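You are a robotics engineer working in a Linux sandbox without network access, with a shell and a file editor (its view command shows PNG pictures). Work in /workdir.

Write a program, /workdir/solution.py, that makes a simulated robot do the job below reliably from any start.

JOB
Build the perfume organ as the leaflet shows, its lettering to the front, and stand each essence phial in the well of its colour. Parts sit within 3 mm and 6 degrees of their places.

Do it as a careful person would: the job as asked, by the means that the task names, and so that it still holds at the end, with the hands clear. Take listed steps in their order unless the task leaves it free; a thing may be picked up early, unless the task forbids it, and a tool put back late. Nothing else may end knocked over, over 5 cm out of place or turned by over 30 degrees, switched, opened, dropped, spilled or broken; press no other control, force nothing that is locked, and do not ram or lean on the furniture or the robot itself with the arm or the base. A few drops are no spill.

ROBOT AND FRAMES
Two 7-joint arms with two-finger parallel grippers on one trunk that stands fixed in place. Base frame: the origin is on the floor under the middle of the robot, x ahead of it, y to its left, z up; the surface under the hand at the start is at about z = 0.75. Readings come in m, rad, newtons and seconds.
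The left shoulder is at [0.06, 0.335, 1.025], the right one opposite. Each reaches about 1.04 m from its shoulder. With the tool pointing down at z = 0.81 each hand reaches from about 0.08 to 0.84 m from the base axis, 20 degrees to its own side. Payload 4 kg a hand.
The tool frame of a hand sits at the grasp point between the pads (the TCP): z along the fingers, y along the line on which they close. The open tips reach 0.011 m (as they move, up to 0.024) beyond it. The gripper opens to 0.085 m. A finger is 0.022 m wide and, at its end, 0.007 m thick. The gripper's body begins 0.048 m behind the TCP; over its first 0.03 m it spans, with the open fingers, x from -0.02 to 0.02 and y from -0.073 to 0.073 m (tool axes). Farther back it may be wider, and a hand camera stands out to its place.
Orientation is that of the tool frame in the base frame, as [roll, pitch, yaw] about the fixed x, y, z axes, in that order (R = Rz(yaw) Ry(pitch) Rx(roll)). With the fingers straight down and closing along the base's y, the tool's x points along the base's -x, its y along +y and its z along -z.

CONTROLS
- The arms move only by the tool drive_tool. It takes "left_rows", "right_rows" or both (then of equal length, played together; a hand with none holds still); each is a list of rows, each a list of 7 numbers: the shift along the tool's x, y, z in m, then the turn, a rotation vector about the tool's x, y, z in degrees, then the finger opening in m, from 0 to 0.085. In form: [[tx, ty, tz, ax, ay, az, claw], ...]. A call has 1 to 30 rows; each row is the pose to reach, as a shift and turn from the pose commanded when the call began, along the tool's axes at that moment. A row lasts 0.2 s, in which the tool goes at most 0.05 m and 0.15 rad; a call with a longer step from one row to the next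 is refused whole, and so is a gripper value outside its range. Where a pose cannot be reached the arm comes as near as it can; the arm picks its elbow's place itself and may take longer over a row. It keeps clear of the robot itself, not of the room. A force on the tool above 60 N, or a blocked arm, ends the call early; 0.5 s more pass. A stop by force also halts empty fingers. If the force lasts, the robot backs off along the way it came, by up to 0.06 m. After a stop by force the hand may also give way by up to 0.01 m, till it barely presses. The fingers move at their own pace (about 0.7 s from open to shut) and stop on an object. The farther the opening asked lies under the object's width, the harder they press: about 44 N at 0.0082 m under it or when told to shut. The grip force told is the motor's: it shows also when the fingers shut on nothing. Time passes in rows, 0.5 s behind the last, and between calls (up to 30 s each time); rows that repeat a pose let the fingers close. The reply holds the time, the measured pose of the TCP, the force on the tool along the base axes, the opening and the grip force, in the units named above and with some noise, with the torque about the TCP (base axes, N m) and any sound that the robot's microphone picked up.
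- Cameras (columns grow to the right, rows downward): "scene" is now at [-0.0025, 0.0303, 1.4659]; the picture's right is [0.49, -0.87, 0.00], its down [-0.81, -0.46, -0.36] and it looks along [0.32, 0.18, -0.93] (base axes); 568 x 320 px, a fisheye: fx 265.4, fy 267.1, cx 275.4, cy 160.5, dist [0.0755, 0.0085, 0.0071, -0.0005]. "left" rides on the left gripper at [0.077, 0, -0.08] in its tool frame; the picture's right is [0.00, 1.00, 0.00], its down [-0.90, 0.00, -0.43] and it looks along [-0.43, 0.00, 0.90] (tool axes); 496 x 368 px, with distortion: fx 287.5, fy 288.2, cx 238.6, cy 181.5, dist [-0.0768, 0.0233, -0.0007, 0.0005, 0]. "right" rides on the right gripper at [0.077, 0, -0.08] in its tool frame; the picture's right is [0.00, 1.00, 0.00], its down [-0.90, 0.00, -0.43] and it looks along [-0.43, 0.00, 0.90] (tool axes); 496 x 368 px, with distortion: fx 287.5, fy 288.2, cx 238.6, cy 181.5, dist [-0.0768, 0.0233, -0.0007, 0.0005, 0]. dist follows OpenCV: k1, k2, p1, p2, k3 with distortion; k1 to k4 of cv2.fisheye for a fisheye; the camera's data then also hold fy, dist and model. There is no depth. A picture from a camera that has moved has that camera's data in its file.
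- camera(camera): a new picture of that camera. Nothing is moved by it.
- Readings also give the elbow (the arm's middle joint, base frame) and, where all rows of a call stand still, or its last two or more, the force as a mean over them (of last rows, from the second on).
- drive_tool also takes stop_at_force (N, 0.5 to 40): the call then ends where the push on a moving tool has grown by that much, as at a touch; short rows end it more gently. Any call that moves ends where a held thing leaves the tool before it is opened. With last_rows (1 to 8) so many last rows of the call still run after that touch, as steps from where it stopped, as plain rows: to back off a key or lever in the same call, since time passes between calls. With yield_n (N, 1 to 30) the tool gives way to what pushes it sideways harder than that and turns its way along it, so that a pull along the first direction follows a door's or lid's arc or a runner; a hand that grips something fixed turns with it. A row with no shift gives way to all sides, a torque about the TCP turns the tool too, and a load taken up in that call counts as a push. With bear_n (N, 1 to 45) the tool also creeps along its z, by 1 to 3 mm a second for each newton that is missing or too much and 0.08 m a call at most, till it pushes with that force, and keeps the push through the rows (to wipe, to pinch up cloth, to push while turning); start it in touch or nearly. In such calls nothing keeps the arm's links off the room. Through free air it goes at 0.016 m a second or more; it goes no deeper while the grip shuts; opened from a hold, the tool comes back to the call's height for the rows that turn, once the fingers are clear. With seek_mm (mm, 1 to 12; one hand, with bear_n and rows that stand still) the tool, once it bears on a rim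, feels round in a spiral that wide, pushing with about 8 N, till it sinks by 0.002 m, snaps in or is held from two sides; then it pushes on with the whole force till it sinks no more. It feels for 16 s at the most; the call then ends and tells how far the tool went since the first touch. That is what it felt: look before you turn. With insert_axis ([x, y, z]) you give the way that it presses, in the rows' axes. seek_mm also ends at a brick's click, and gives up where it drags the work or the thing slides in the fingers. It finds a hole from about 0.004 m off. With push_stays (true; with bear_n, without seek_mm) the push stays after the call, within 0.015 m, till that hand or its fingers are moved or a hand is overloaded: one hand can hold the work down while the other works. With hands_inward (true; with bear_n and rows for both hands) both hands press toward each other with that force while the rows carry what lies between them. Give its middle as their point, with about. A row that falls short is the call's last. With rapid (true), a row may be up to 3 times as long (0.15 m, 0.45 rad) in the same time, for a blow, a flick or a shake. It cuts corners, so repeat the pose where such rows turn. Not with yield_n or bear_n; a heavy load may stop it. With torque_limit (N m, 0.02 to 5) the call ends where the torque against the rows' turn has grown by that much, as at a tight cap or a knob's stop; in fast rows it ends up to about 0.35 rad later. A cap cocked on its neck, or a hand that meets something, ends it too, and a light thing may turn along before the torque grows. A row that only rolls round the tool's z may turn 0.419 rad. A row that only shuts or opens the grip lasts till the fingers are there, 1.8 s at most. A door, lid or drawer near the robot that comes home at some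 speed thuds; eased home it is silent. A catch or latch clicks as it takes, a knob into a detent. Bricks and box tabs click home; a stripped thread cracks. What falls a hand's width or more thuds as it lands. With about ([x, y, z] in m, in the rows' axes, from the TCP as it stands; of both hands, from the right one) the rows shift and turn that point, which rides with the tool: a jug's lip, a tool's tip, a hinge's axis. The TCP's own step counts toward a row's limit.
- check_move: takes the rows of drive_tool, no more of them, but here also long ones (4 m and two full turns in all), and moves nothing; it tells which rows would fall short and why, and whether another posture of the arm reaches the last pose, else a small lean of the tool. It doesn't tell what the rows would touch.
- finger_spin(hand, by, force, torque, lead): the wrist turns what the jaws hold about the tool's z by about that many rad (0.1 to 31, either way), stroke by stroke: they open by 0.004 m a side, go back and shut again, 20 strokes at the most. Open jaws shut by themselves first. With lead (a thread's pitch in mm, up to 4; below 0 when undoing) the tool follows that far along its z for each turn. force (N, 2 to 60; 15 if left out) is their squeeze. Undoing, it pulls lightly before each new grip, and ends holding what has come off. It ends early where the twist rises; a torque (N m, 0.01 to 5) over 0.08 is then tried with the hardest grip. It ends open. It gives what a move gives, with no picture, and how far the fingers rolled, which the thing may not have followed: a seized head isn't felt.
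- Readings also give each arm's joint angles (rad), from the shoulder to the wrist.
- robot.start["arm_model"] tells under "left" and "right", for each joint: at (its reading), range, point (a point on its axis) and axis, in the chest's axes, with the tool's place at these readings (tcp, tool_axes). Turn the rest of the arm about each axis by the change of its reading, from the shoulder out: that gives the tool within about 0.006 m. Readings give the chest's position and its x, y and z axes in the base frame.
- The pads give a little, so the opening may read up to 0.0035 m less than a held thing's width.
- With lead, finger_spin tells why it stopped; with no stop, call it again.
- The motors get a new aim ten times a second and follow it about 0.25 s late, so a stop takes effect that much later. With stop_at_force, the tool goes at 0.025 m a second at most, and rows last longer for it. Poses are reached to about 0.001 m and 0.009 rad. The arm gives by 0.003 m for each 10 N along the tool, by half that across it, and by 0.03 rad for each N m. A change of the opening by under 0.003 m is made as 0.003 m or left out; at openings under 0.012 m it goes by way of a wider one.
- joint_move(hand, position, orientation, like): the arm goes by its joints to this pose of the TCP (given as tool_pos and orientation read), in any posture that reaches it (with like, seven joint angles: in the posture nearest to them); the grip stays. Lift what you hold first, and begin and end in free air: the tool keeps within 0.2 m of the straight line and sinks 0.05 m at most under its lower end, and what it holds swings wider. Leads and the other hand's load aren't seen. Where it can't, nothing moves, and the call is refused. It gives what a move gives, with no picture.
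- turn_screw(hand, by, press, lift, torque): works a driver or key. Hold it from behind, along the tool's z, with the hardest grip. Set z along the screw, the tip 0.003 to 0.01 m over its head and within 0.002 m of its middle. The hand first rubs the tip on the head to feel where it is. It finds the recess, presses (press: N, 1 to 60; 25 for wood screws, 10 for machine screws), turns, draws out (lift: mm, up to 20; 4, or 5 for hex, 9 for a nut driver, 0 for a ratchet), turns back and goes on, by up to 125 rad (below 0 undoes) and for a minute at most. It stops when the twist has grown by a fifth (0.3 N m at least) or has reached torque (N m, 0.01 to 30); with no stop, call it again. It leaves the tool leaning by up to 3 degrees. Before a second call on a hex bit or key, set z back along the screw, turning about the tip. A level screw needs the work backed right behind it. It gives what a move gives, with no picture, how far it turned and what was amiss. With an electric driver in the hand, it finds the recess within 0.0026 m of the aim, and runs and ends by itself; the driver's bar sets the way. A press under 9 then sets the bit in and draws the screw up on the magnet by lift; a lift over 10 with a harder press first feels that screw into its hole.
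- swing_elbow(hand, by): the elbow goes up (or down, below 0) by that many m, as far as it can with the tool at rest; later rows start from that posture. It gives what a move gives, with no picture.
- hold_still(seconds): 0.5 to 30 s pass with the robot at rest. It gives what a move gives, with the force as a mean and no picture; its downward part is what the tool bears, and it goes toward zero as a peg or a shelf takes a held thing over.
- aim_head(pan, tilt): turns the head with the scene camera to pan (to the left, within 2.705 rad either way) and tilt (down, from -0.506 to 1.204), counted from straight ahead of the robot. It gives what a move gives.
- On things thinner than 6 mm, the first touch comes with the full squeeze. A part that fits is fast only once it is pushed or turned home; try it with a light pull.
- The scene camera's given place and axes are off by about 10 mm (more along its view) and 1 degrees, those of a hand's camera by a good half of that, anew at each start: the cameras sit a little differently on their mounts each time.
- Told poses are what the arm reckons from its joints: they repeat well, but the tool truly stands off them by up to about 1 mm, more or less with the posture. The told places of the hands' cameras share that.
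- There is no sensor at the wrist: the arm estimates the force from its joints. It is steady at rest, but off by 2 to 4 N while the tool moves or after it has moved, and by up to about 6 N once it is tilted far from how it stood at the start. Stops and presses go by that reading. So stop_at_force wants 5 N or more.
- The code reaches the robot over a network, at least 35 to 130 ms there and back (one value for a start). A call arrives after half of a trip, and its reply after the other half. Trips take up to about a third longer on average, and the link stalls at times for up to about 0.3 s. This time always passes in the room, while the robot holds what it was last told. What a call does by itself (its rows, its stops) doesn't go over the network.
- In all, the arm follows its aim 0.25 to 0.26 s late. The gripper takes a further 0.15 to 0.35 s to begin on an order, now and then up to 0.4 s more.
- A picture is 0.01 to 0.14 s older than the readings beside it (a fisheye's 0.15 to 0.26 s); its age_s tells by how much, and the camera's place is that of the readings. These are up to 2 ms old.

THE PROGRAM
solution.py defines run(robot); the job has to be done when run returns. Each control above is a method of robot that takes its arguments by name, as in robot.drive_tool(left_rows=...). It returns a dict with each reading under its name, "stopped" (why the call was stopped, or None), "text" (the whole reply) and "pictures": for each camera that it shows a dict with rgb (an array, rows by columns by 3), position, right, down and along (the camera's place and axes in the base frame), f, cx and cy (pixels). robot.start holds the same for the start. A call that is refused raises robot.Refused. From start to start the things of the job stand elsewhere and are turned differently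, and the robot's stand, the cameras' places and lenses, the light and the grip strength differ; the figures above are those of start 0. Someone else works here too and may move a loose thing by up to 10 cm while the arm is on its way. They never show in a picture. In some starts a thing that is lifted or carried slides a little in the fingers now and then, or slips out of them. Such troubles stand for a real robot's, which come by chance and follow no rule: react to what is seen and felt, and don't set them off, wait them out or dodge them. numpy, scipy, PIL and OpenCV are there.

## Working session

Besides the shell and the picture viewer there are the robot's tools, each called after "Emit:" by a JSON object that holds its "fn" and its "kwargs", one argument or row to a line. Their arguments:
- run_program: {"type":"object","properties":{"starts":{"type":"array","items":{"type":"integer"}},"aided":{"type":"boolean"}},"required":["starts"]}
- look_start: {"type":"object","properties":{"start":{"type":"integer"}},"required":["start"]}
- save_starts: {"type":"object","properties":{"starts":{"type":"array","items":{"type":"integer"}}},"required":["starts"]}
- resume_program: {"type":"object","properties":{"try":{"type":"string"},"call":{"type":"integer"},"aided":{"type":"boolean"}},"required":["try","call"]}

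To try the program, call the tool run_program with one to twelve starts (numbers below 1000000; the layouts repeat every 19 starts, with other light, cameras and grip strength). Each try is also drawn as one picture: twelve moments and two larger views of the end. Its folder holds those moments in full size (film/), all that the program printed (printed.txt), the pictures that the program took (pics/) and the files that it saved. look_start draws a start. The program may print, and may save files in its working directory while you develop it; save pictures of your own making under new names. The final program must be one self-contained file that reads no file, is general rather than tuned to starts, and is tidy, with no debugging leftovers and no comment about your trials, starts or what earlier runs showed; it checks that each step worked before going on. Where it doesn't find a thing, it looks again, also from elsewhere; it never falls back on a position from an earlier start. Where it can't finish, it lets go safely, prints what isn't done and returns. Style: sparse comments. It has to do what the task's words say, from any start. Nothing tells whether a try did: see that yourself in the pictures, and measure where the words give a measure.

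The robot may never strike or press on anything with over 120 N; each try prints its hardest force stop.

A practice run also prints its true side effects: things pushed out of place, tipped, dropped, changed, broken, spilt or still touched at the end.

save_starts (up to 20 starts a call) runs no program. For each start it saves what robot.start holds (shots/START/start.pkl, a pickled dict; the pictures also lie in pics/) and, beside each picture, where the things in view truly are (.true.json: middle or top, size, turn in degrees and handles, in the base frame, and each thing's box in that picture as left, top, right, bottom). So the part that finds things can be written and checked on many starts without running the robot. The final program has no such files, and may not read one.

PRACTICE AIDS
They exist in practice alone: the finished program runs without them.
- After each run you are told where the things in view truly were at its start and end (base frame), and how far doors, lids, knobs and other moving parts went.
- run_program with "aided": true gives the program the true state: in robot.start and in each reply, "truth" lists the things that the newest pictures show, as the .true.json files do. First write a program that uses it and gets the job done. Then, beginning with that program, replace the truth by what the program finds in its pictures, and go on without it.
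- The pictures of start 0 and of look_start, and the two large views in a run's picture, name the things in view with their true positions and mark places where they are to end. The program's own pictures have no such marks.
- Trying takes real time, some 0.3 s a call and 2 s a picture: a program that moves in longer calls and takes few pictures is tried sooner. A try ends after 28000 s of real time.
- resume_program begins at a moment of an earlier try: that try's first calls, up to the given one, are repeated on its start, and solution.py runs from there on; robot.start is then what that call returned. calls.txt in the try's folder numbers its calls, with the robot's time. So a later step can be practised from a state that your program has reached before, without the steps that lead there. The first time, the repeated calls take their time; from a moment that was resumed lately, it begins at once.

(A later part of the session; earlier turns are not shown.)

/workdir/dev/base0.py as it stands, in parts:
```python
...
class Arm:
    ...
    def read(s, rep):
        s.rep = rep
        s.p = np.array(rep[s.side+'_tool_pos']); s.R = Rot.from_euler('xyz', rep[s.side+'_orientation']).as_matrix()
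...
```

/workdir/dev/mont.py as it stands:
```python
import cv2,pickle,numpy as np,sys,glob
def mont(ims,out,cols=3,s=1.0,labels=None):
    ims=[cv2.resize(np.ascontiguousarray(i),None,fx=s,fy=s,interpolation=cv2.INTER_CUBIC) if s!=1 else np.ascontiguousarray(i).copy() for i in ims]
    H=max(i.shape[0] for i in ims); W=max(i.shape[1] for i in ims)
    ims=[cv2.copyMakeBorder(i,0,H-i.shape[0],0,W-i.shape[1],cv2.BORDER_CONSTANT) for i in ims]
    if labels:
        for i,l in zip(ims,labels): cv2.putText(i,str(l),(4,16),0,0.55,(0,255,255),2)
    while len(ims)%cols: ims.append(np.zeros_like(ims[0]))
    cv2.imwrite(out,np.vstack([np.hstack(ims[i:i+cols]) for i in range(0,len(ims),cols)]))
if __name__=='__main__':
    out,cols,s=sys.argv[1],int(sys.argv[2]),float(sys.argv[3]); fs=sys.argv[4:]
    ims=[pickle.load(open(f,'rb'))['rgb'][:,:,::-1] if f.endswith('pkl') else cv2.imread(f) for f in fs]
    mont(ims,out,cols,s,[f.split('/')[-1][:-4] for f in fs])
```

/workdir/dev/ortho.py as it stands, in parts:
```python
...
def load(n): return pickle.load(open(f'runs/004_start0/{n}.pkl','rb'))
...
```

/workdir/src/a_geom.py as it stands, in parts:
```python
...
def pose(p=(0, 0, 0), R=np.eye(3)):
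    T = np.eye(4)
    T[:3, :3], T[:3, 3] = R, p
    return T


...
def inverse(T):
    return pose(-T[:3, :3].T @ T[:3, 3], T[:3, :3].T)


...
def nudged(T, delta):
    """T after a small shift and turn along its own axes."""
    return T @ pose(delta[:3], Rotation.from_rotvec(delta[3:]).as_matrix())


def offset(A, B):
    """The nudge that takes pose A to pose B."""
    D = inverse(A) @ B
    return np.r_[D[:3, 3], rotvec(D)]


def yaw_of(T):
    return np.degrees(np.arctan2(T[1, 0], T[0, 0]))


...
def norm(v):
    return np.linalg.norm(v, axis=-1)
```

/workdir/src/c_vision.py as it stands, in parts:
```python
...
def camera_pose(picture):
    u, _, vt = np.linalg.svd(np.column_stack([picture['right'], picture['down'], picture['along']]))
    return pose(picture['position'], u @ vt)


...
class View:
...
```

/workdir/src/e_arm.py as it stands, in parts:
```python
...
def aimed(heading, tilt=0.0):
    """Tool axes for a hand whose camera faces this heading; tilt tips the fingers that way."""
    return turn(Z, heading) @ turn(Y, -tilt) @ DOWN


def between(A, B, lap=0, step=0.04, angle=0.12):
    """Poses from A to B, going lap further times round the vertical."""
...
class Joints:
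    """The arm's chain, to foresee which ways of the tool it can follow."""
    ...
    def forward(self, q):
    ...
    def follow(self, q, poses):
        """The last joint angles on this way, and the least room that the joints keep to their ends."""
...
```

View /workdir/v/m.png

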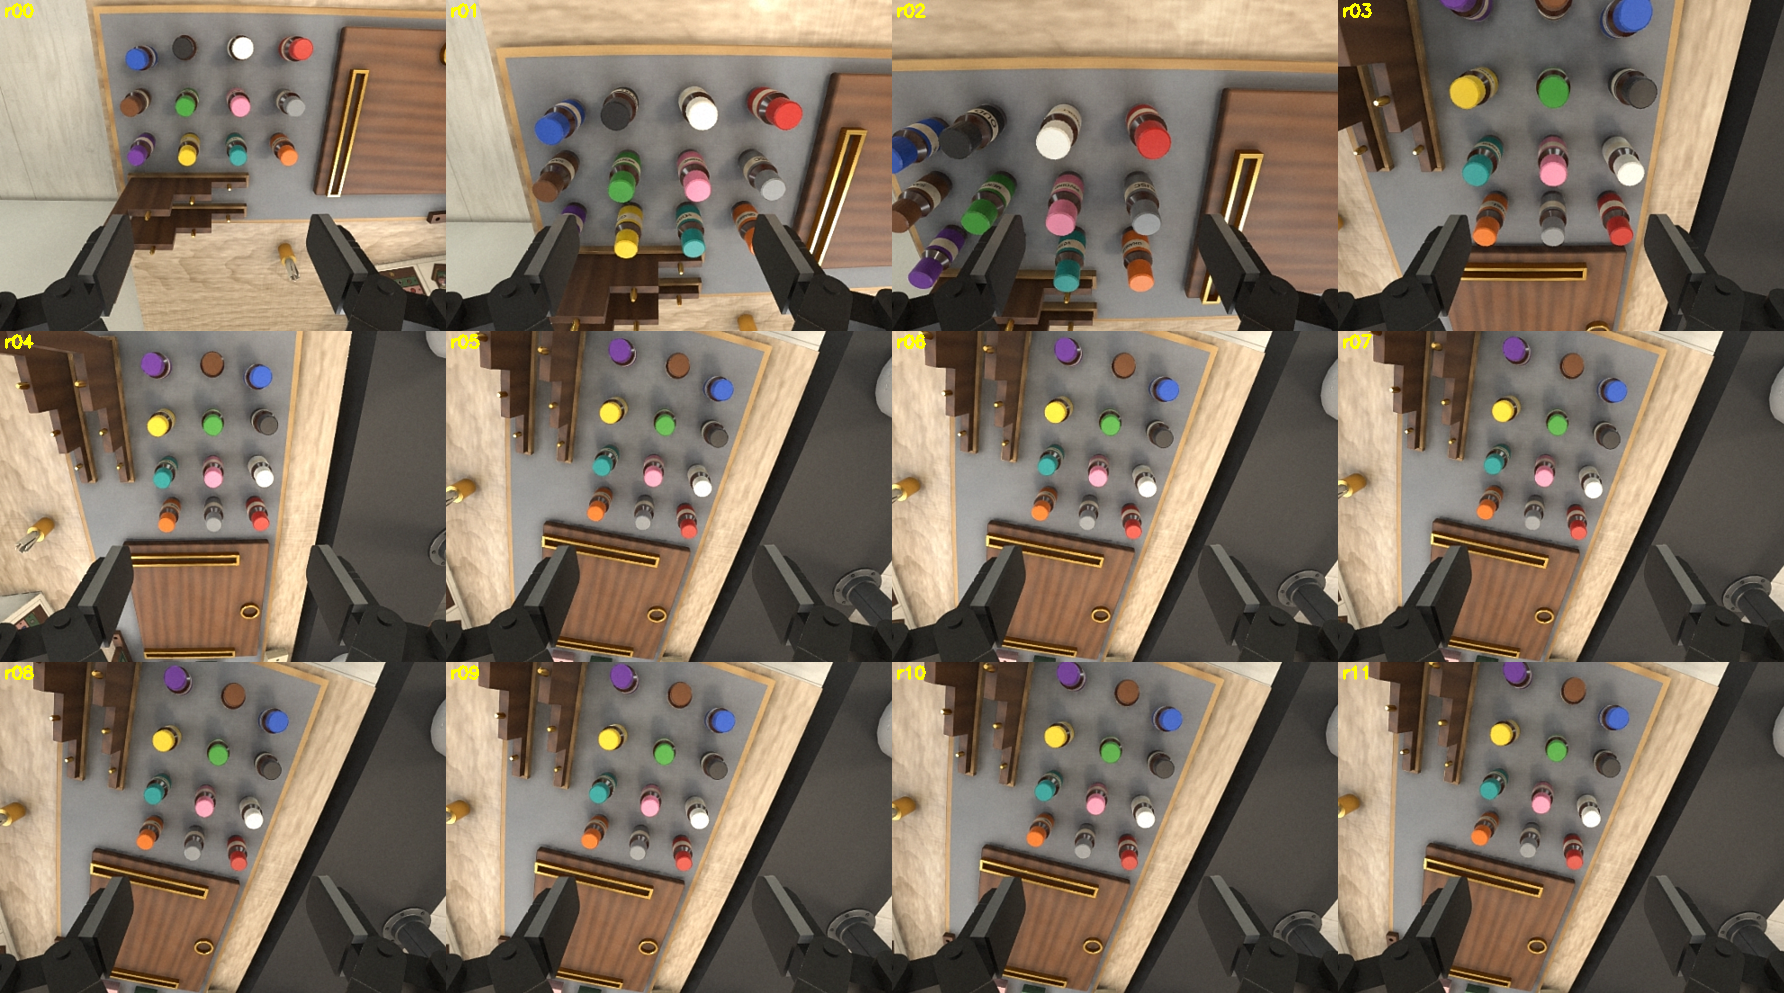

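```bash
cd /workdir && cut -c1-170 runs/005_start0/printed.txt | head -70; python3 - <<'E'
import pickle,json
s=pickle.load(open('shots/0/start.pkl','rb'))
print(s['arm_model']['right'])
E
```

```text
big      t=2.9 cmd [420.  20. 900.] err [ 0.  -0.4  0.8] rot [1.6 2.  1.6] F [1.1, 0.7, -0.7] 0.03 None
hold     t=3.9 cmd [420.  20. 900.] err [ 0.  -0.4  0.7] rot [1.6 2.  1.6] F [1.1, 0.7, -0.7] 0.03 None
hold     t=5.0 cmd [420.  20. 900.] err [ 0.  -0.4  0.7] rot [1.6 2.  1.6] F [1.1, 0.7, -0.6] 0.03 None
hold     t=6.0 cmd [420.  20. 900.] err [ 0.  -0.4  0.8] rot [1.6 2.  1.6] F [1.1, 0.7, -0.7] 0.03 None
x+       t=7.5 cmd [420.3  20.  900. ] err [-0.3 -0.4  0.8] rot [1.6 2.  1.6] F [1.0, 0.7, -0.7] 0.03 None
x+       t=8.2 cmd [420.6  20.  900. ] err [-0.   0.2  0.1] rot [1.6 4.  1.6] F [0.5, 0.4, 0.1] 0.03 None
x+       t=9.0 cmd [420.9  20.  900. ] err [-0.4  0.1  0.4] rot [1.6 2.  1.6] F [0.8, 0.0, -0.3] 0.03 None
x+       t=9.8 cmd [421.2  20.  900. ] err [-0.7  0.1  0.4] rot [1.6 2.  1.6] F [0.7, -0.1, -0.4] 0.03 None
x+       t=10.5 cmd [421.5  20.  900. ] err [-0.1  0.6  0.1] rot [1.6 2.  1.6] F [0.0, 0.3, 2.0] 0.03 None
x+       t=11.2 cmd [421.8  20.  900. ] err [-0.4  0.6  0.2] rot [1.6 2.  1.6] F [0.1, 0.3, 1.9] 0.03 None
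x+       t=12.0 cmd [422.1  20.  900. ] err [-0.  -0.5  0.3] rot [1.6 2.  1.6] F [0.6, 0.5, 1.1] 0.03 None
x+       t=12.7 cmd [422.4  20.  900. ] err [-0.3 -0.4  0.3] rot [1.6 2.  1.6] F [0.6, 0.5, 1.1] 0.03 None
x-       t=13.5 cmd [422.1  20.  900. ] err [-0.  -0.4  0.3] rot [1.6 2.  1.6] F [0.6, 0.5, 1.2] 0.03 None
x-       t=14.2 cmd [421.8  20.  900. ] err [ 0.3 -0.4  0.3] rot [1.6 2.  1.6] F [0.5, 0.5, 1.2] 0.03 None
x-       t=14.9 cmd [421.5  20.  900. ] err [-0.1  0.6  0.4] rot [1.6 2.  1.6] F [-0.1, 0.5, -0.6] 0.03 None
x-       t=15.7 cmd [421.2  20.  900. ] err [0.2 0.5 0.2] rot [1.6 2.  1.6] F [-0.1, 0.5, -0.6] 0.03 None
x-       t=16.4 cmd [420.9  20.  900. ] err [-0.   0.1  0.3] rot [1.6 2.  1.6] F [0.2, 0.9, -0.8] 0.03 None
y+       t=17.2 cmd [420.9  20.5 900. ] err [-0.  -0.3  0. ] rot [1.6 2.  1.6] F [0.2, 1.0, -0.8] 0.03 None
y+       t=17.9 cmd [420.9  21.  900. ] err [-0.4  0.2  0. ] rot [1.6 2.  1.6] F [-0.6, 1.2, 0.2] 0.03 None
y+       t=18.7 cmd [420.9  21.5 900. ] err [ 0.5  0.1 -0.2] rot [1.6 2.  1.6] F [1.3, 0.2, 1.4] 0.03 None
y+       t=19.4 cmd [420.9  22.  900. ] err [-0.3  0.6 -0.1] rot [1.6 2.  1.6] F [1.2, -0.3, 0.4] 0.03 None
y+       t=20.2 cmd [420.9  22.5 900. ] err [-0.3  0.1 -0.2] rot [1.6 2.  1.6] F [1.4, -0.4, 0.4] 0.03 None
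y+       t=20.9 cmd [420.9  23.  900. ] err [-0.2 -0.4 -0.2] rot [1.6 2.  1.6] F [1.4, -0.5, 0.4] 0.03 None
z-       t=22.1 cmd [420.9  23.  896. ] err [-0.5 -0.2 -0.1] rot [-0.6  2.   1.6] F [-0.4, 1.1, 1.8] 0.03 None
z-       t=23.2 cmd [420.9  23.  892. ] err [-0.2  0.2  0.3] rot [1.6 2.  1.6] F [-0.6, 1.0, 0.2] 0.03 None
z-       t=24.4 cmd [420.9  23.  888. ] err [-0.   0.6  0.4] rot [1.6 2.  1.6] F [1.3, 0.4, 0.5] 0.03 None
z-       t=25.5 cmd [420.9  23.  884. ] err [0.2 0.3 0.1] rot [-0.6  2.   1.6] F [0.8, 0.5, 0.0] 0.03 None
z-       t=26.6 cmd [420.9  23.  880. ] err [ 0.1 -0.   0.2] rot [-0.6  2.   1.6] F [0.4, 1.3, 0.1] 0.03 None
z--      t=27.4 cmd [420.9  23.  850. ] err [-0.5  0.5  0. ] rot [-0.6  2.   1.6] F [1.5, 0.0, 2.1] 0.03 None
z++      t=28.7 cmd [420.9  23.  880. ] err [-0.3 -0.   0. ] rot [1.6 2.  1.6] F [0.7, 0.6, -0.1] 0.03 None
z--      t=30.5 cmd [420.9  23.  850. ] err [-0.5  0.5 -0.2] rot [-0.6  4.   1.6] F [-0.7, 1.8, 0.9] 0.03 None
hold     t=33.0 cmd [420.9  23.  850. ] err [-0.3  0.4  0.2] rot [1.6 2.  1.6] F [-0.7, 1.8, 0.9] 0.03 None
big      t=37.4 cmd [450. 120. 900.] err [ 0.3 -0.5  0. ] rot [ 2.3 -1.9 -1.9] F [-1.2, -1.2, -0.6] 0.03 None
hold     t=38.4 cmd [450. 120. 900.] err [-0.1 -0.3  0.1] rot [ 2.1 -3.4  2.7] F [-1.4, -0.6, -0.4] 0.03 None
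hold     t=39.5 cmd [450. 120. 900.] err [-0.1 -0.3  0. ] rot [ 2.1 -3.4  2.7] F [-1.4, -0.7, -0.4] 0.03 None
hold     t=40.5 cmd [450. 120. 900.] err [-0.1 -0.3  0.1] rot [ 2.1 -3.4  2.7] F [-1.4, -0.6, -0.4] 0.03 None
x+       t=41.2 cmd [450.3 120.  900. ] err [-0.4 -0.3  0.1] rot [ 2.1 -3.4  2.7] F [-1.3, -0.7, -0.5] 0.03 None
x+       t=42.0 cmd [450.6 120.  900. ] err [ 0.2  0.2 -0.1] rot [ 2.1 -3.4  2.7] F [-0.5, -1.2, -1.0] 0.03 None
x+       t=42.7 cmd [450.9 120.  900. ] err [-0.1  0.1 -0.1] rot [ 1.4 -4.   2.3] F [-0.4, -1.1, -0.9] 0.03 None
x+       t=43.5 cmd [451.2 120.  900. ] err [-0.4  0.2  0. ] rot [ 1.4 -4.   2.3] F [-0.4, -1.1, -0.9] 0.03 None
x+       t=44.2 cmd [451.5 120.  900. ] err [-0.7  0.1  0. ] rot [ 1.4 -4.   2.3] F [-0.4, -1.1, -0.9] 0.03 None
x+       t=45.0 cmd [451.8 120.  900. ] err [-0.2  0.6 -0.1] rot [ 2.1 -3.4  2.7] F [-1.8, 0.7, -1.7] 0.03 None
x+       t=45.7 cmd [452.1 120.  900. ] err [-0.2 -0.4 -0.1] rot [ 2.1 -3.4  2.7] F [-2.4, -0.4, -1.2] 0.03 None
x+       t=46.4 cmd [452.4 120.  900. ] err [-0.5 -0.3  0.1] rot [ 2.1 -3.4  2.7] F [-2.4, -0.4, -1.2] 0.03 None
x-       t=47.2 cmd [452.1 120.  900. ] err [-0.2 -0.3  0. ] rot [ 2.1 -3.4  2.7] F [-2.4, -0.4, -1.2] 0.03 None
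x-       t=47.9 cmd [451.8 120.  900. ] err [ 0.1 -0.3  0. ] rot [ 2.1 -3.4  2.7] F [-2.4, -0.4, -1.2] 0.03 None
x-       t=48.7 cmd [451.5 120.  900. ] err [-0.   0.5  0.1] rot [ 2.  -4.7  3.3] F [-2.3, -0.1, -0.3] 0.03 None
x-       t=49.4 cmd [451.2 120.  900. ] err [ 0.3  0.4 -0.1] rot [ 2.1 -3.4  3.7] F [-2.4, -0.1, -0.3] 0.03 None
x-       t=50.3 cmd [450.9 120.  900. ] err [-0.3  0.   0. ] rot [ 1.4 -4.   3.3] F [-1.1, 0.2, -0.9] 0.03 None
y+       t=51.0 cmd [450.9 120.5 900. ] err [-0.2 -0.5  0. ] rot [ 1.4 -4.   3.3] F [-1.2, 0.2, -0.9] 0.03 None
y+       t=51.8 cmd [450.9 121.  900. ] err [-0.   0.4 -0.1] rot [ 2.1 -3.4  3.7] F [-1.7, -0.3, -2.2] 0.03 None
y+       t=52.5 cmd [450.9 121.5 900. ] err [-0.  -0.1 -0.1] rot [ 2.1 -3.4  3.7] F [-1.8, -0.3, -2.2] 0.03 None
y+       t=53.2 cmd [450.9 122.  900. ] err [-0.1  0.2  0.1] rot [ 2.  -4.7  3.3] F [-0.2, -0.1, -1.5] 0.03 None
y+       t=54.0 cmd [450.9 122.5 900. ] err [-0.2 -0.4 -0.1] rot [ 1.4 -4.   2.3] F [-0.2, -0.1, -1.5] 0.03 None
y+       t=54.7 cmd [450.9 123.  900. ] err [-0.   0.7  0. ] rot [ 2.1 -3.4  2.7] F [-1.3, -0.7, 0.3] 0.03 None
z-       t=55.9 cmd [450.9 123.  896. ] err [-0.   0.3  0.1] rot [ 1.4 -4.   2.3] F [-0.4, 0.0, -0.5] 0.03 None
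z-       t=57.0 cmd [450.9 123.  892. ] err [-0.  -0.1  0.4] rot [ 1.4 -4.   2.3] F [-0.1, 1.8, 1.4] 0.03 None
z-       t=58.1 cmd [450.9 123.  888. ] err [-0.2  0.  -0.2] rot [ 1.4 -4.   2.3] F [0.3, 0.3, -1.3] 0.03 None
z-       t=59.3 cmd [450.9 123.  884. ] err [-0.2 -0.2 -0.1] rot [ 1.4 -4.   2.3] F [1.4, 0.1, 0.5] 0.03 None
z-       t=60.4 cmd [450.9 123.  880. ] err [ 0.1  0.1 -0.5] rot [ 1.4 -4.   2.3] F [-0.3, 0.2, 1.6] 0.03 None
z--      t=61.2 cmd [450.9 123.  850. ] err [-0.5  0.3  0.1] rot [ 2.1 -3.4  2.7] F [-1.7, -2.0, -1.5] 0.03 None
z++      t=62.5 cmd [450.9 123.  880. ] err [-0.3  0.3  0.2] rot [ 0.8 -1.8  1.7] F [-0.9, 2.3, 0.7] 0.03 None
z--      t=64.3 cmd [450.9 123.  850. ] err [ 0.1  0.4 -0.2] rot [ 0.8 -1.8  1.7] F [-0.7, -0.8, 2.0] 0.03 None
hold     t=66.8 cmd [450.9 123.  850. ] err [ 0.1  0.1 -0.4] rot [ 0.8 -1.8  1.7] F [-1.0, -0.8, 2.3] 0.03 None
{'stopped': None, 'text': 'right hand would fall short: row 2 (row 2: the arm would meet the other arm; short by 0.51 m and 0.0 rad; no clear posture reaches the last pos
{'stopped': None, 'text': 'right hand would fall short: row 3 (row 3: joint 7 at its end (1 is at the shoulder); short by 0.002 m and 1.379 rad; another posture of the ar
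{'stopped': None, 'text': 'every row is in reach', 'every row is in reach': '', 'pictures': {}}
{'at': [-0.52639, 0.37874, -1.25507, 1.52228, 0.36093, 1.49906, 2.411], 'range': [[-3.05433, 3.05433], [-2.19911, 2.19911], [-3.05433, 3.05433], [0.03491, 2.53073], [-3.05433, 3.05433], [-2.04204, 2.04204], [-3.05433, 3.05433]], 'point': [[0.06, -0.33, -0.1284], [0.0573, -0.3346, 0.0], [0.1213, -0.3792, 0.1955], [0.1847, -0.4138, 0.3932], [0.3354, -0.2702, 0.3809], [0.4139, -0.1994, 0.3735], [0.4141, -0.1991, 0.2061]], 'axis': [[0.0, 0.0, 1.0], [0.5024, 0.8646, 0.0], [-0.3196, 0.1857, -0.9292], [-0.6077, 0.7122, 0.3514], [-0.7417, -0.6672, 0.0697], [-0.6688, 0.7434, -0.001], [-0.0022, -0.0006, 1.0]], 'slides': [False, False, False, False, False, False, False], 'tcp': [0.4144, -0.1991, 0.064], 'tool_axes': [[-1.0, -0.002, -0.0022], [-0.002, 1.0, 0.0006], [0.0022, 0.0006, -1.0]]}
```

```bash
cd /workdir && python3 - <<'E'
import sys; sys.path.insert(0,'dev')
from mont import mont
import pickle,numpy as np
S=[pickle.load(open(f'shots/{i}/start.pkl','rb')) for i in range(19)]
mont([s['pictures']['scene']['rgb'][:,:,::-1] for s in S],'v/m.png',4,0.85,list(range(19)))
for i,s in enumerate(S): print(i,s['left_tool_pos'],s['right_tool_pos'],np.round(s['left_orientation'],2),np.round(s['right_orientation'],2),s['chest position'],s['left_joint angles'][6],s['right_joint angles'][6])
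E
```

```text
0 [0.5206, 0.156, 1.016] [0.4144, -0.1991, 1.0888] [ 3.14  0.   -3.14] [-3.14  0.   -3.14] [-0.0001, -0.0, 1.0247] 2.546 2.41
1 [0.4538, 0.0726, 1.0775] [0.4489, -0.3067, 1.0896] [3.14 0.   3.14] [-3.14  0.    3.14] [-0.0001, 0.0001, 1.0247] 2.452 2.529
2 [0.451, 0.0891, 1.0329] [0.4633, -0.2843, 1.0215] [ 3.14  0.   -3.14] [-3.14  0.    3.14] [-0.0, -0.0001, 1.0248] 2.424 2.347
3 [0.5307, 0.1162, 1.0104] [0.4755, -0.2631, 1.0008] [-3.14  0.   -3.14] [-3.14  0.    3.14] [0.0001, 0.0, 1.0248] 2.494 2.402
4 [0.4489, 0.1018, 1.0491] [0.4549, -0.2978, 1.0477] [ 3.14  0.   -3.14] [-3.14  0.    3.14] [0.0, -0.0002, 1.0249] 2.466 2.407
5 [0.5235, 0.1468, 1.006] [0.4885, -0.2388, 1.0629] [-3.14  0.   -3.14] [3.14 0.   3.14] [-0.0001, -0.0001, 1.0248] 2.499 2.475
6 [0.3739, 0.0402, 1.0528] [0.4301, -0.3332, 1.0562] [-3.14  0.   -3.14] [ 3.14  0.   -3.14] [-0.0001, -0.0002, 1.0249] 2.267 2.363
7 [0.4907, 0.233, 1.0663] [0.4246, -0.1756, 1.0944] [-3.14  0.   -3.14] [ 3.14 -0.   -3.14] [-0.0001, -0.0, 1.0247] 2.752 2.532
8 [0.52, 0.1584, 0.9995] [0.5029, -0.2056, 1.0147] [ 3.14  0.   -3.14] [3.14 0.   3.14] [0.0001, 0.0001, 1.0246] 2.55 2.468
9 [0.5384, 0.0733, 1.0287] [0.4446, -0.3127, 1.0697] [-3.14  0.   -3.14] [-3.14  0.   -3.14] [0.0, -0.0001, 1.0246] 2.423 2.466
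10 [0.5015, 0.2082, 1.0513] [0.4238, -0.1778, 1.0866] [-3.14 -0.    3.14] [ 3.14  0.   -3.14] [0.0001, -0.0001, 1.0246] 2.695 2.541
11 [0.3751, 0.0231, 1.0215] [0.4656, -0.4207, 1.054] [-3.14 -0.   -3.14] [3.14 0.   3.14] [0.0, 0.0, 1.0248] 2.215 -2.58
12 [0.4118, 0.2038, 1.1015] [0.4484, -0.1025, 1.0461] [ 3.14  0.   -3.14] [-3.14  0.   -3.14] [0.0, -0.0002, 1.0248] 2.686 2.419
13 [0.4536, 0.0761, 1.0244] [0.5108, -0.364, 1.0154] [ 3.14 -0.   -3.14] [-3.14  0.    3.14] [-0.0001, 0.0, 1.0248] 2.407 -2.709
14 [0.3931, 0.2384, 1.0999] [0.4477, -0.1038, 1.095] [-3.14  0.   -3.14] [ 3.14  0.   -3.14] [0.0, -0.0001, 1.0247] 2.768 2.494
15 [0.5297, 0.121, 1.0275] [0.4621, -0.2863, 1.0434] [-3.14  0.    3.14] [3.14 0.   3.14] [-0.0, 0.0001, 1.0247] 2.525 2.395
16 [0.4459, 0.1104, 1.0972] [0.5587, -0.4454, 1.0066] [ 3.14 -0.   -3.14] [-3.14  0.   -3.14] [0.0, 0.0, 1.025] 2.496 -2.416
17 [0.4353, 0.1478, 1.0607] [0.4996, -0.2142, 1.0484] [-3.14  0.    3.14] [3.14 0.   3.14] [-0.0001, 0.0, 1.0248] 2.47 2.529
18 [0.5373, 0.0829, 1.0221] [0.4826, -0.3633, 1.0869] [ 3.14  0.   -3.14] [ 3.14  0.   -3.14] [-0.0, -0.0001, 1.0248] 2.478 -2.608
```

View /workdir/v/m.png

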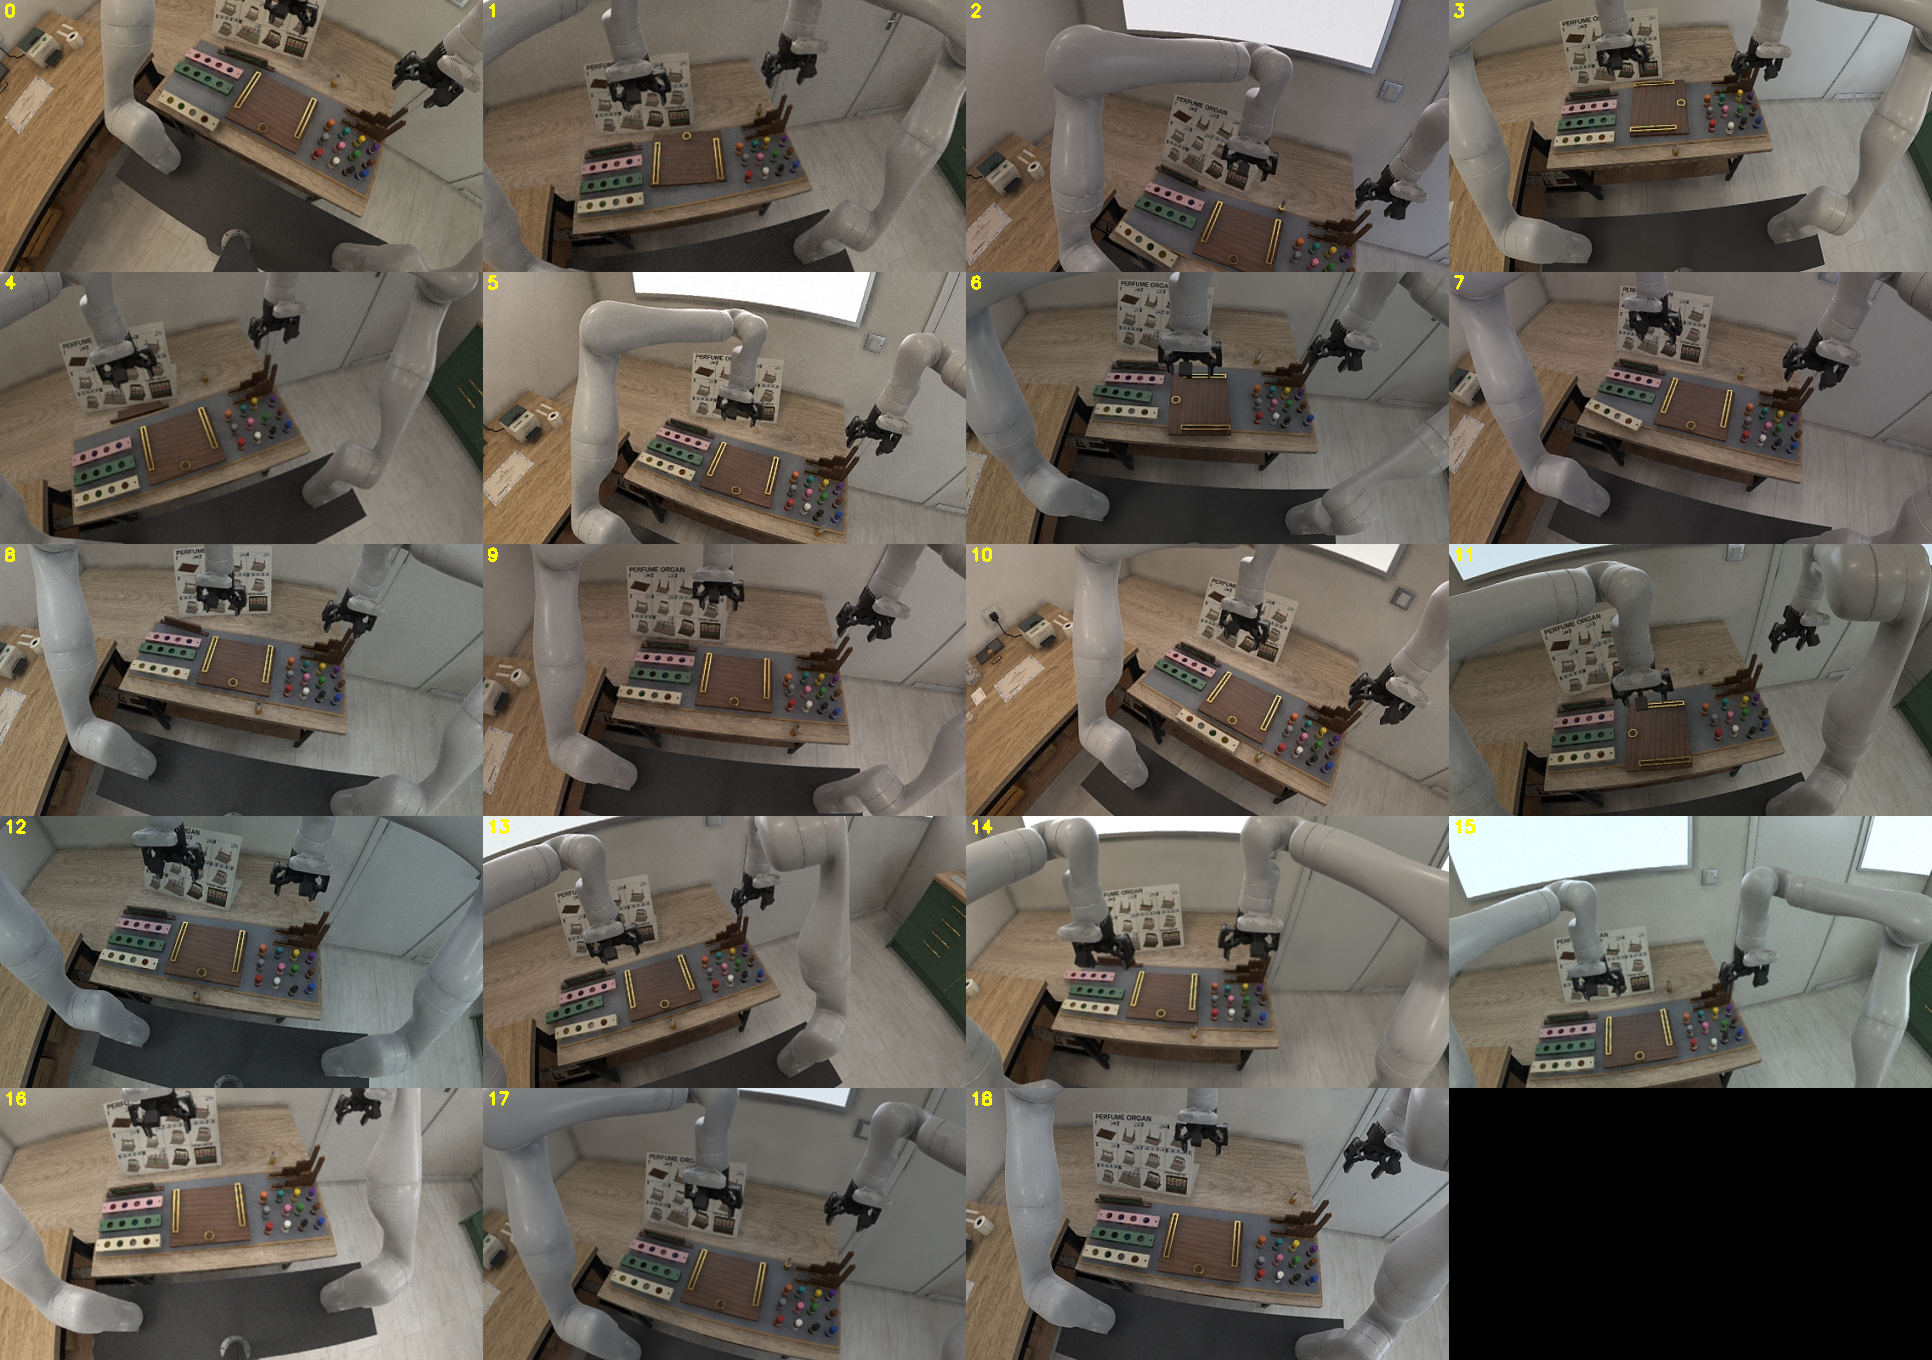

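```bash
cd /workdir && df -h . | tail -1; ls runs/004_start0/pics | head -8; du -sh runs/004_start0/pics; head -5 runs/004_start0/calls.txt | cut -c1-200; cat runs/004_start0/pics/$(ls runs/004_start0/pics | grep json | sed -n 6p); ls runs/003_start1 runs/003_start1/pics; ls pics
```

```text
/dev/vda        252G  1.5G   80G   2% /
000_left.json
000_left.png
000_right.json
000_right.png
000_scene.json
000_scene.png
004_right.json
004_right.png
14M	runs/004_start0/pics
1 1.9 s drive_tool
2 3.0 s drive_tool
3 3.8 s drive_tool
4 3.8 s camera
5 5.0 s drive_tool
{"position": [0.2534, -0.1193, 0.9504], "right": [-0.0025, 1.0, 0.0016], "down": [0.9016, 0.0015, 0.4325], "along": [0.4325, 0.0025, -0.9016], "f": 287.5, "cx": 238.6, "cy": 181.5, "fy": 288.2, "dist": [-0.0768, 0.0233, -0.0007, 0.0005, 0], "model": "radial", "age_s": 0.036}runs/003_start1:
pics

runs/003_start1/pics:
000_left.json
000_left.png
000_right.json
000_right.png
000_scene.json
000_scene.png
```

```bash
cd /workdir && cat > /tmp/t.py <<'E'
import pickle
exec(''.join(open(f'src/{n}.py').read() for n in ('a_geom','b_shapes','e_arm')))
np.set_printoptions(precision=2,suppress=True,linewidth=150)
for k in (0,11,16):
  s=pickle.load(open(f'shots/{k}/start.pkl','rb'))
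  chest=pose(s['chest position'],np.array(s['chest axes']).T)
  for side,sg in (('left',1),('right',-1)):
    J=Joints(s['arm_model'][side],chest); q=J.zero; T=J.forward(q)[0]
    print(k,side,q, J.forward(np.zeros(7))[0][:3].ravel())
    P=pose([.30,.55*sg,1.12],aimed(180,-20))
    for lap in (-1,0,1): print('   ',lap,*J.follow(q,between(T,P,lap)))
    for seed in ([0,.3,0,1.5,0,1.2,0],):
        print('   seed',*J.follow(seed,between(J.forward(np.array(seed))[0],P)), J.forward(np.array(seed))[0][:3].ravel())
E
python3 /tmp/t.py
```

```text
0 left [ 0.01  0.53 -0.59  1.34  0.29  1.36  2.55] [-1.    0.   -0.    0.06 -0.   -1.    0.    0.33 -0.    0.    1.    2.07]
    -1 [-1.08 -0.13 -0.04  1.8  -0.32  1.3   7.38] -4.3227863500147725
    0 [-0.86 -0.14  0.14  1.81 -0.28  1.29  1.06] 0.5753575008342446
    1 [-0.19 -0.2   0.67  1.82 -0.14  1.25 -5.39] -2.3363512638493864
   seed [-0.47 -0.16  0.46  1.81 -0.22  1.27  0.97] 0.6990891192908717 [ 0.99  0.    0.14  0.53  0.   -1.   -0.    0.33  0.14  0.   -0.99  1.05]
0 right [-0.53  0.38 -1.26  1.52  0.36  1.5   2.41] [-1.    0.   -0.    0.06 -0.   -1.   -0.   -0.33 -0.   -0.    1.    2.07]
    -1 [-1.64 -0.14 -0.51  1.79 -0.39  1.34  1.2 ] 0.5350839848543176
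    0 [-1.24  1.29 -2.88  1.79  1.02  2.44  5.31] -2.254040639975954
    1 [ 0.05  0.87 -3.88  1.82 -0.91  2.18  8.43] -5.377527552554062
   seed [-0.47 -0.16  0.46  1.81 -0.22  1.27  0.97] 0.6989729978064219 [ 0.99  0.    0.14  0.53  0.   -1.    0.   -0.33  0.14  0.   -0.99  1.05]
11 left [ 0.45  0.38 -0.45  1.51  0.17  1.29  2.21] [-1.    0.    0.    0.06 -0.   -1.    0.    0.33  0.    0.    1.    2.07]
    -1 [-0.12 -0.22  0.72  1.82 -0.12  1.25  7.15] -4.0956322670775185
    0 [-0.54 -0.16  0.4   1.81 -0.23  1.27  0.99] 0.6477852266700601
    1 [-0.38 -0.17  0.53  1.82 -0.2   1.26 -5.33] -2.2766820634314255
   seed [-0.47 -0.16  0.46  1.81 -0.21  1.27  0.97] 0.6984171609093455 [ 0.99 -0.    0.14  0.53 -0.   -1.    0.    0.33  0.14 -0.   -0.99  1.05]
11 right [ 0.52  0.36  1.05  1.55 -0.32  1.41 -2.58] [-1.    0.   -0.    0.06 -0.   -1.   -0.   -0.33 -0.   -0.    1.    2.07]
    -1 [ 0.46  0.55  2.25  1.83 -0.76  1.75 -4.5 ] -1.44993487317159
    0 [ 0.7  -0.59  0.97  1.82  0.4   1.33  0.24] 0.573745685877951
    1 [ 0.06 -0.26  0.83  1.82 -0.06  1.24  7.07] -4.018693766340469
   seed [-0.47 -0.16  0.46  1.81 -0.21  1.27  0.97] 0.6987382003247229 [ 0.99 -0.    0.14  0.53 -0.   -1.    0.   -0.33  0.14 -0.   -0.99  1.05]
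16 left [ 0.23  0.35 -0.43  1.3   0.14  1.52  2.5 ] [-1.    0.    0.    0.06 -0.   -1.    0.    0.33  0.    0.    1.    2.07]
    -1 [-0.41 -0.17  0.5   1.82 -0.2   1.27  7.24] -4.189913729004389
    0 [-0.64 -0.15  0.32  1.81 -0.25  1.28  1.01] 0.5158052160411881
    1 [-0.36 -0.18  0.54  1.82 -0.19  1.26 -5.34] -2.282067943668049
   seed [-0.47 -0.16  0.46  1.81 -0.22  1.27  0.97] 0.6985230604526429 [ 0.99  0.    0.14  0.53  0.   -1.    0.    0.33  0.14 -0.   -0.99  1.05]
16 right [ 0.36  0.7   1.14  1.33 -0.62  1.49 -2.42] [-1.    0.   -0.    0.06 -0.   -1.   -0.   -0.33 -0.   -0.    1.    2.07]
    -1 [ 0.3   0.67  2.29  1.83 -0.83  1.91 -4.37] -1.3110474976753927
    0 [ 0.63 -0.55  0.98  1.83  0.34  1.3   0.31] 0.547008570679129
    1 [-0.48 -0.16  0.45  1.81 -0.22  1.27  7.26] -4.2061678845384955
   seed [-0.47 -0.16  0.46  1.82 -0.22  1.27  0.97] 0.6976958161654505 [ 0.99  0.    0.14  0.53  0.   -1.   -0.   -0.33  0.14  0.   -0.99  1.05]
```

```bash
cd /workdir && cat > src/f_hand.py <<'E'


class Trouble(Exception):
    """A step did not go as planned."""


class Arm:
    def __init__(self, robot, side):
        self.robot, self.side, self.sign = robot, side, 1 if side == 'left' else -1
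        start = robot.start
        self.joints = Joints(start['arm_model'][side], pose(start['chest position'], np.transpose(start['chest axes'])))
        self.shoulder = self.joints.points[1]
        self.eye = Eye()
        self.note(start)
        self.aim, self.doubt, self.claw = self.T, 0.3, OPEN     # the pose last commanded, as far as known
        self.held, self.grip = None, None

    def note(self, reply):
        def read(name):
            return np.array(reply[f'{self.side}_{name}'])
        self.T = pose(read('tool_pos'), Rotation.from_euler('xyz', read('orientation')).as_matrix())
        self.q, self.force, self.width = read('joint angles'), read('contact_force'), float(read('width'))

    def play(self, poses, claw=None, **options):
        """Drives through the poses; returns why the arm stopped early, if it did."""
        self.claw = self.claw if claw is None else float(np.clip(claw, 0, OPEN))
        for first in range(0, len(poses), 24):
            part = poses[first:first + 24]
            rows = [[*d[:3], *np.degrees(d[3:]), self.claw] for d in (offset(self.aim, T) for T in part)]
            reply = self.robot.drive_tool(**{f'{self.side}_rows': np.array(rows).tolist()}, **options)
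            self.note(reply)
            miss = offset(part[-1], self.T)
            if reply['stopped'] or options.get('bear_n') or norm(miss[:3]) > 0.006 or norm(miss[3:]) > 0.04:
                self.aim, self.doubt = self.T, 3.0
                return reply['stopped'] or 'fell short'
            share = self.doubt / (self.doubt + 1) * (norm(self.force) < 6)
            self.aim, self.doubt = nudged(part[-1], share * miss), (1 - share) * self.doubt + 0.003
        return None

    def line(self, T, claw=None, step=0.04, **options):
        return self.play(between(self.aim, T, step=step), claw, **options)

    def fingers(self, claw):
        self.play([self.aim], claw)

    def look(self):
        picture = self.robot.camera(camera=self.side)['pictures'][self.side]
        self.T = camera_pose(picture) @ inverse(self.mount)
        return View(picture, self.eye, self.T, self.width)
E
python3 - <<'E'
import pickle
exec(''.join(open(f'/workdir/src/{n}.py').read() for n in ('a_geom','b_shapes','c_vision')))
np.set_printoptions(precision=4,suppress=True,linewidth=150)
for k in range(8):
  s=pickle.load(open(f'/workdir/shots/{k}/start.pkl','rb'))
  for side in ('left','right'):
    T=pose(s[side+'_tool_pos'],Rotation.from_euler('xyz',s[side+'_orientation']).as_matrix())
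    M=inverse(T)@camera_pose(s['pictures'][side]); print(k,side,M[:3,3],M[:3,2],M[:3,0])
E
```

```text
0 left [ 0.0769  0.0007 -0.0791] [-0.4303 -0.0014  0.9027] [-0.0012  1.      0.001 ]
0 right [ 0.0765  0.0008 -0.08  ] [-0.4303 -0.0001  0.9027] [-0.      1.      0.0001]
1 left [ 0.0758 -0.     -0.0789] [-0.4309 -0.0013  0.9024] [0.0012 1.     0.0021]
1 right [ 0.0787 -0.0001 -0.0786] [-0.4318 -0.0018  0.902 ] [0.0018 1.     0.0028]
2 left [ 0.0765 -0.0009 -0.0789] [-0.4306 -0.      0.9026] [0.0005 1.     0.0003]
2 right [ 0.0769 -0.0007 -0.0799] [-0.4315 -0.0001  0.9021] [0.0009 1.     0.0005]
3 left [ 0.0768 -0.001  -0.0791] [-0.4307  0.0015  0.9025] [-0.0002  1.     -0.0017]
3 right [ 0.077  -0.0006 -0.08  ] [-0.4305  0.001   0.9026] [ 0.0002  1.     -0.001 ]
4 left [ 0.0775  0.0007 -0.0789] [-0.4294 -0.0009  0.9031] [0.0001 1.     0.0011]
4 right [ 0.0772  0.0009 -0.0796] [-0.4284 -0.0006  0.9036] [-0.0001  1.      0.0006]
5 left [ 0.0775 -0.0011 -0.0789] [-0.4291 -0.0003  0.9033] [-0.0011  1.     -0.0001]
5 right [ 0.0775 -0.0004 -0.0799] [-0.4281  0.0003  0.9037] [ 0.0001  1.     -0.0003]
6 left [ 0.078   0.0008 -0.0786] [-0.4305  0.0013  0.9026] [ 0.0022  1.     -0.0004]
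6 right [ 0.0775  0.0007 -0.0799] [-0.4299  0.0005  0.9029] [0.0023 1.     0.0005]
7 left [ 0.0775  0.0008 -0.0791] [-0.4305  0.0009  0.9026] [-0.0001  1.     -0.001 ]
7 right [ 0.0772  0.0004 -0.0798] [-0.4308  0.0006  0.9025] [-0.0005  1.     -0.0009]
```

```bash
cd /workdir && python3 - <<'E'
import pickle,glob
exec(''.join(open(f'/workdir/src/{n}.py').read() for n in ('a_geom','b_shapes','c_vision')))
np.set_printoptions(precision=4,suppress=True,linewidth=150)
for f in sorted(glob.glob('runs/004_start0/[rl]*.pkl'))[::2]:
    p=pickle.load(open(f,'rb'))
    T=pose(p['tool_p'],p['tool_R'])
    M=inverse(T)@camera_pose(p); print(f[-7:],M[:3,3],M[:3,2],M[:3,0], round(yaw_of(T)))
E
```

```text
l00.pkl [ 0.0769  0.0009 -0.0792] [-0.4305 -0.0011  0.9026] [-0.0014  1.      0.0005] -180
l02.pkl [ 0.0768  0.0008 -0.0792] [-0.4305 -0.0007  0.9026] [-0.0003  1.      0.0006] 180
l04.pkl [ 0.0769  0.0007 -0.0792] [-0.4304 -0.0013  0.9026] [0.0001 1.     0.0015] 180
l06.pkl [ 0.0769 -0.0007 -0.0791] [-0.4312  0.0004  0.9022] [-0.0014  1.     -0.0011] 0
l08.pkl [ 0.0777 -0.0003 -0.0793] [-0.4308 -0.0001  0.9025] [-0.0002  1.      0.    ] 90
l10.pkl [ 0.0771 -0.0007 -0.0797] [-0.4309 -0.0006  0.9024] [-0.0013  1.      0.0001] 0
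l12.pkl [ 0.0774  0.0009 -0.0794] [-0.4299 -0.0006  0.9029] [-0.0021  1.     -0.0003] -180
l14.pkl [ 0.0771  0.0005 -0.0791] [-0.4312 -0.001   0.9022] [-0.0011  1.      0.0006] -180
r00.pkl [ 0.0768  0.0004 -0.0799] [-0.4306 -0.0001  0.9025] [0.0001 1.     0.0002] -180
r02.pkl [ 0.077   0.0005 -0.08  ] [-0.4307 -0.0005  0.9025] [-0.0011  1.     -0.    ] -180
r04.pkl [ 0.076  -0.0003 -0.0798] [-0.4296 -0.0013  0.903 ] [-0.0006  1.      0.0011] -91
r06.pkl [ 0.076  -0.0002 -0.0798] [-0.4292 -0.0007  0.9032] [-0.0022  1.     -0.0002] -77
r08.pkl [ 0.0767 -0.0004 -0.08  ] [-0.4298 -0.001   0.9029] [-0.0014  1.      0.0004] -75
r10.pkl [ 0.0768 -0.0004 -0.0798] [-0.4307  0.0003  0.9025] [-0.0006  1.     -0.0006] -74
r12.pkl [ 0.0764 -0.0002 -0.08  ] [-0.4301  0.0006  0.9028] [-0.0001  1.     -0.0008] -73
r14.pkl [ 0.0761  0.0001 -0.0797] [-0.429   0.0003  0.9033] [-0.0006  1.     -0.0006] -90
r16.pkl [ 0.0767  0.0004 -0.08  ] [-0.4307 -0.0005  0.9025] [-0.0014  1.     -0.0001] -150
r18.pkl [ 0.0768  0.0008 -0.0801] [-0.4296  0.      0.903 ] [-0.0009  1.     -0.0005] 180
r20.pkl [ 0.0769  0.0004 -0.0801] [-0.4301 -0.0005  0.9028] [-0.0014  1.     -0.0001] -180
r22.pkl [ 0.077   0.0007 -0.0799] [-0.4304 -0.001   0.9026] [-0.0015  1.      0.0004] -180
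r24.pkl [ 0.0767  0.0003 -0.08  ] [-0.4297 -0.0004  0.903 ] [-0.0001  1.      0.0004] 180
```

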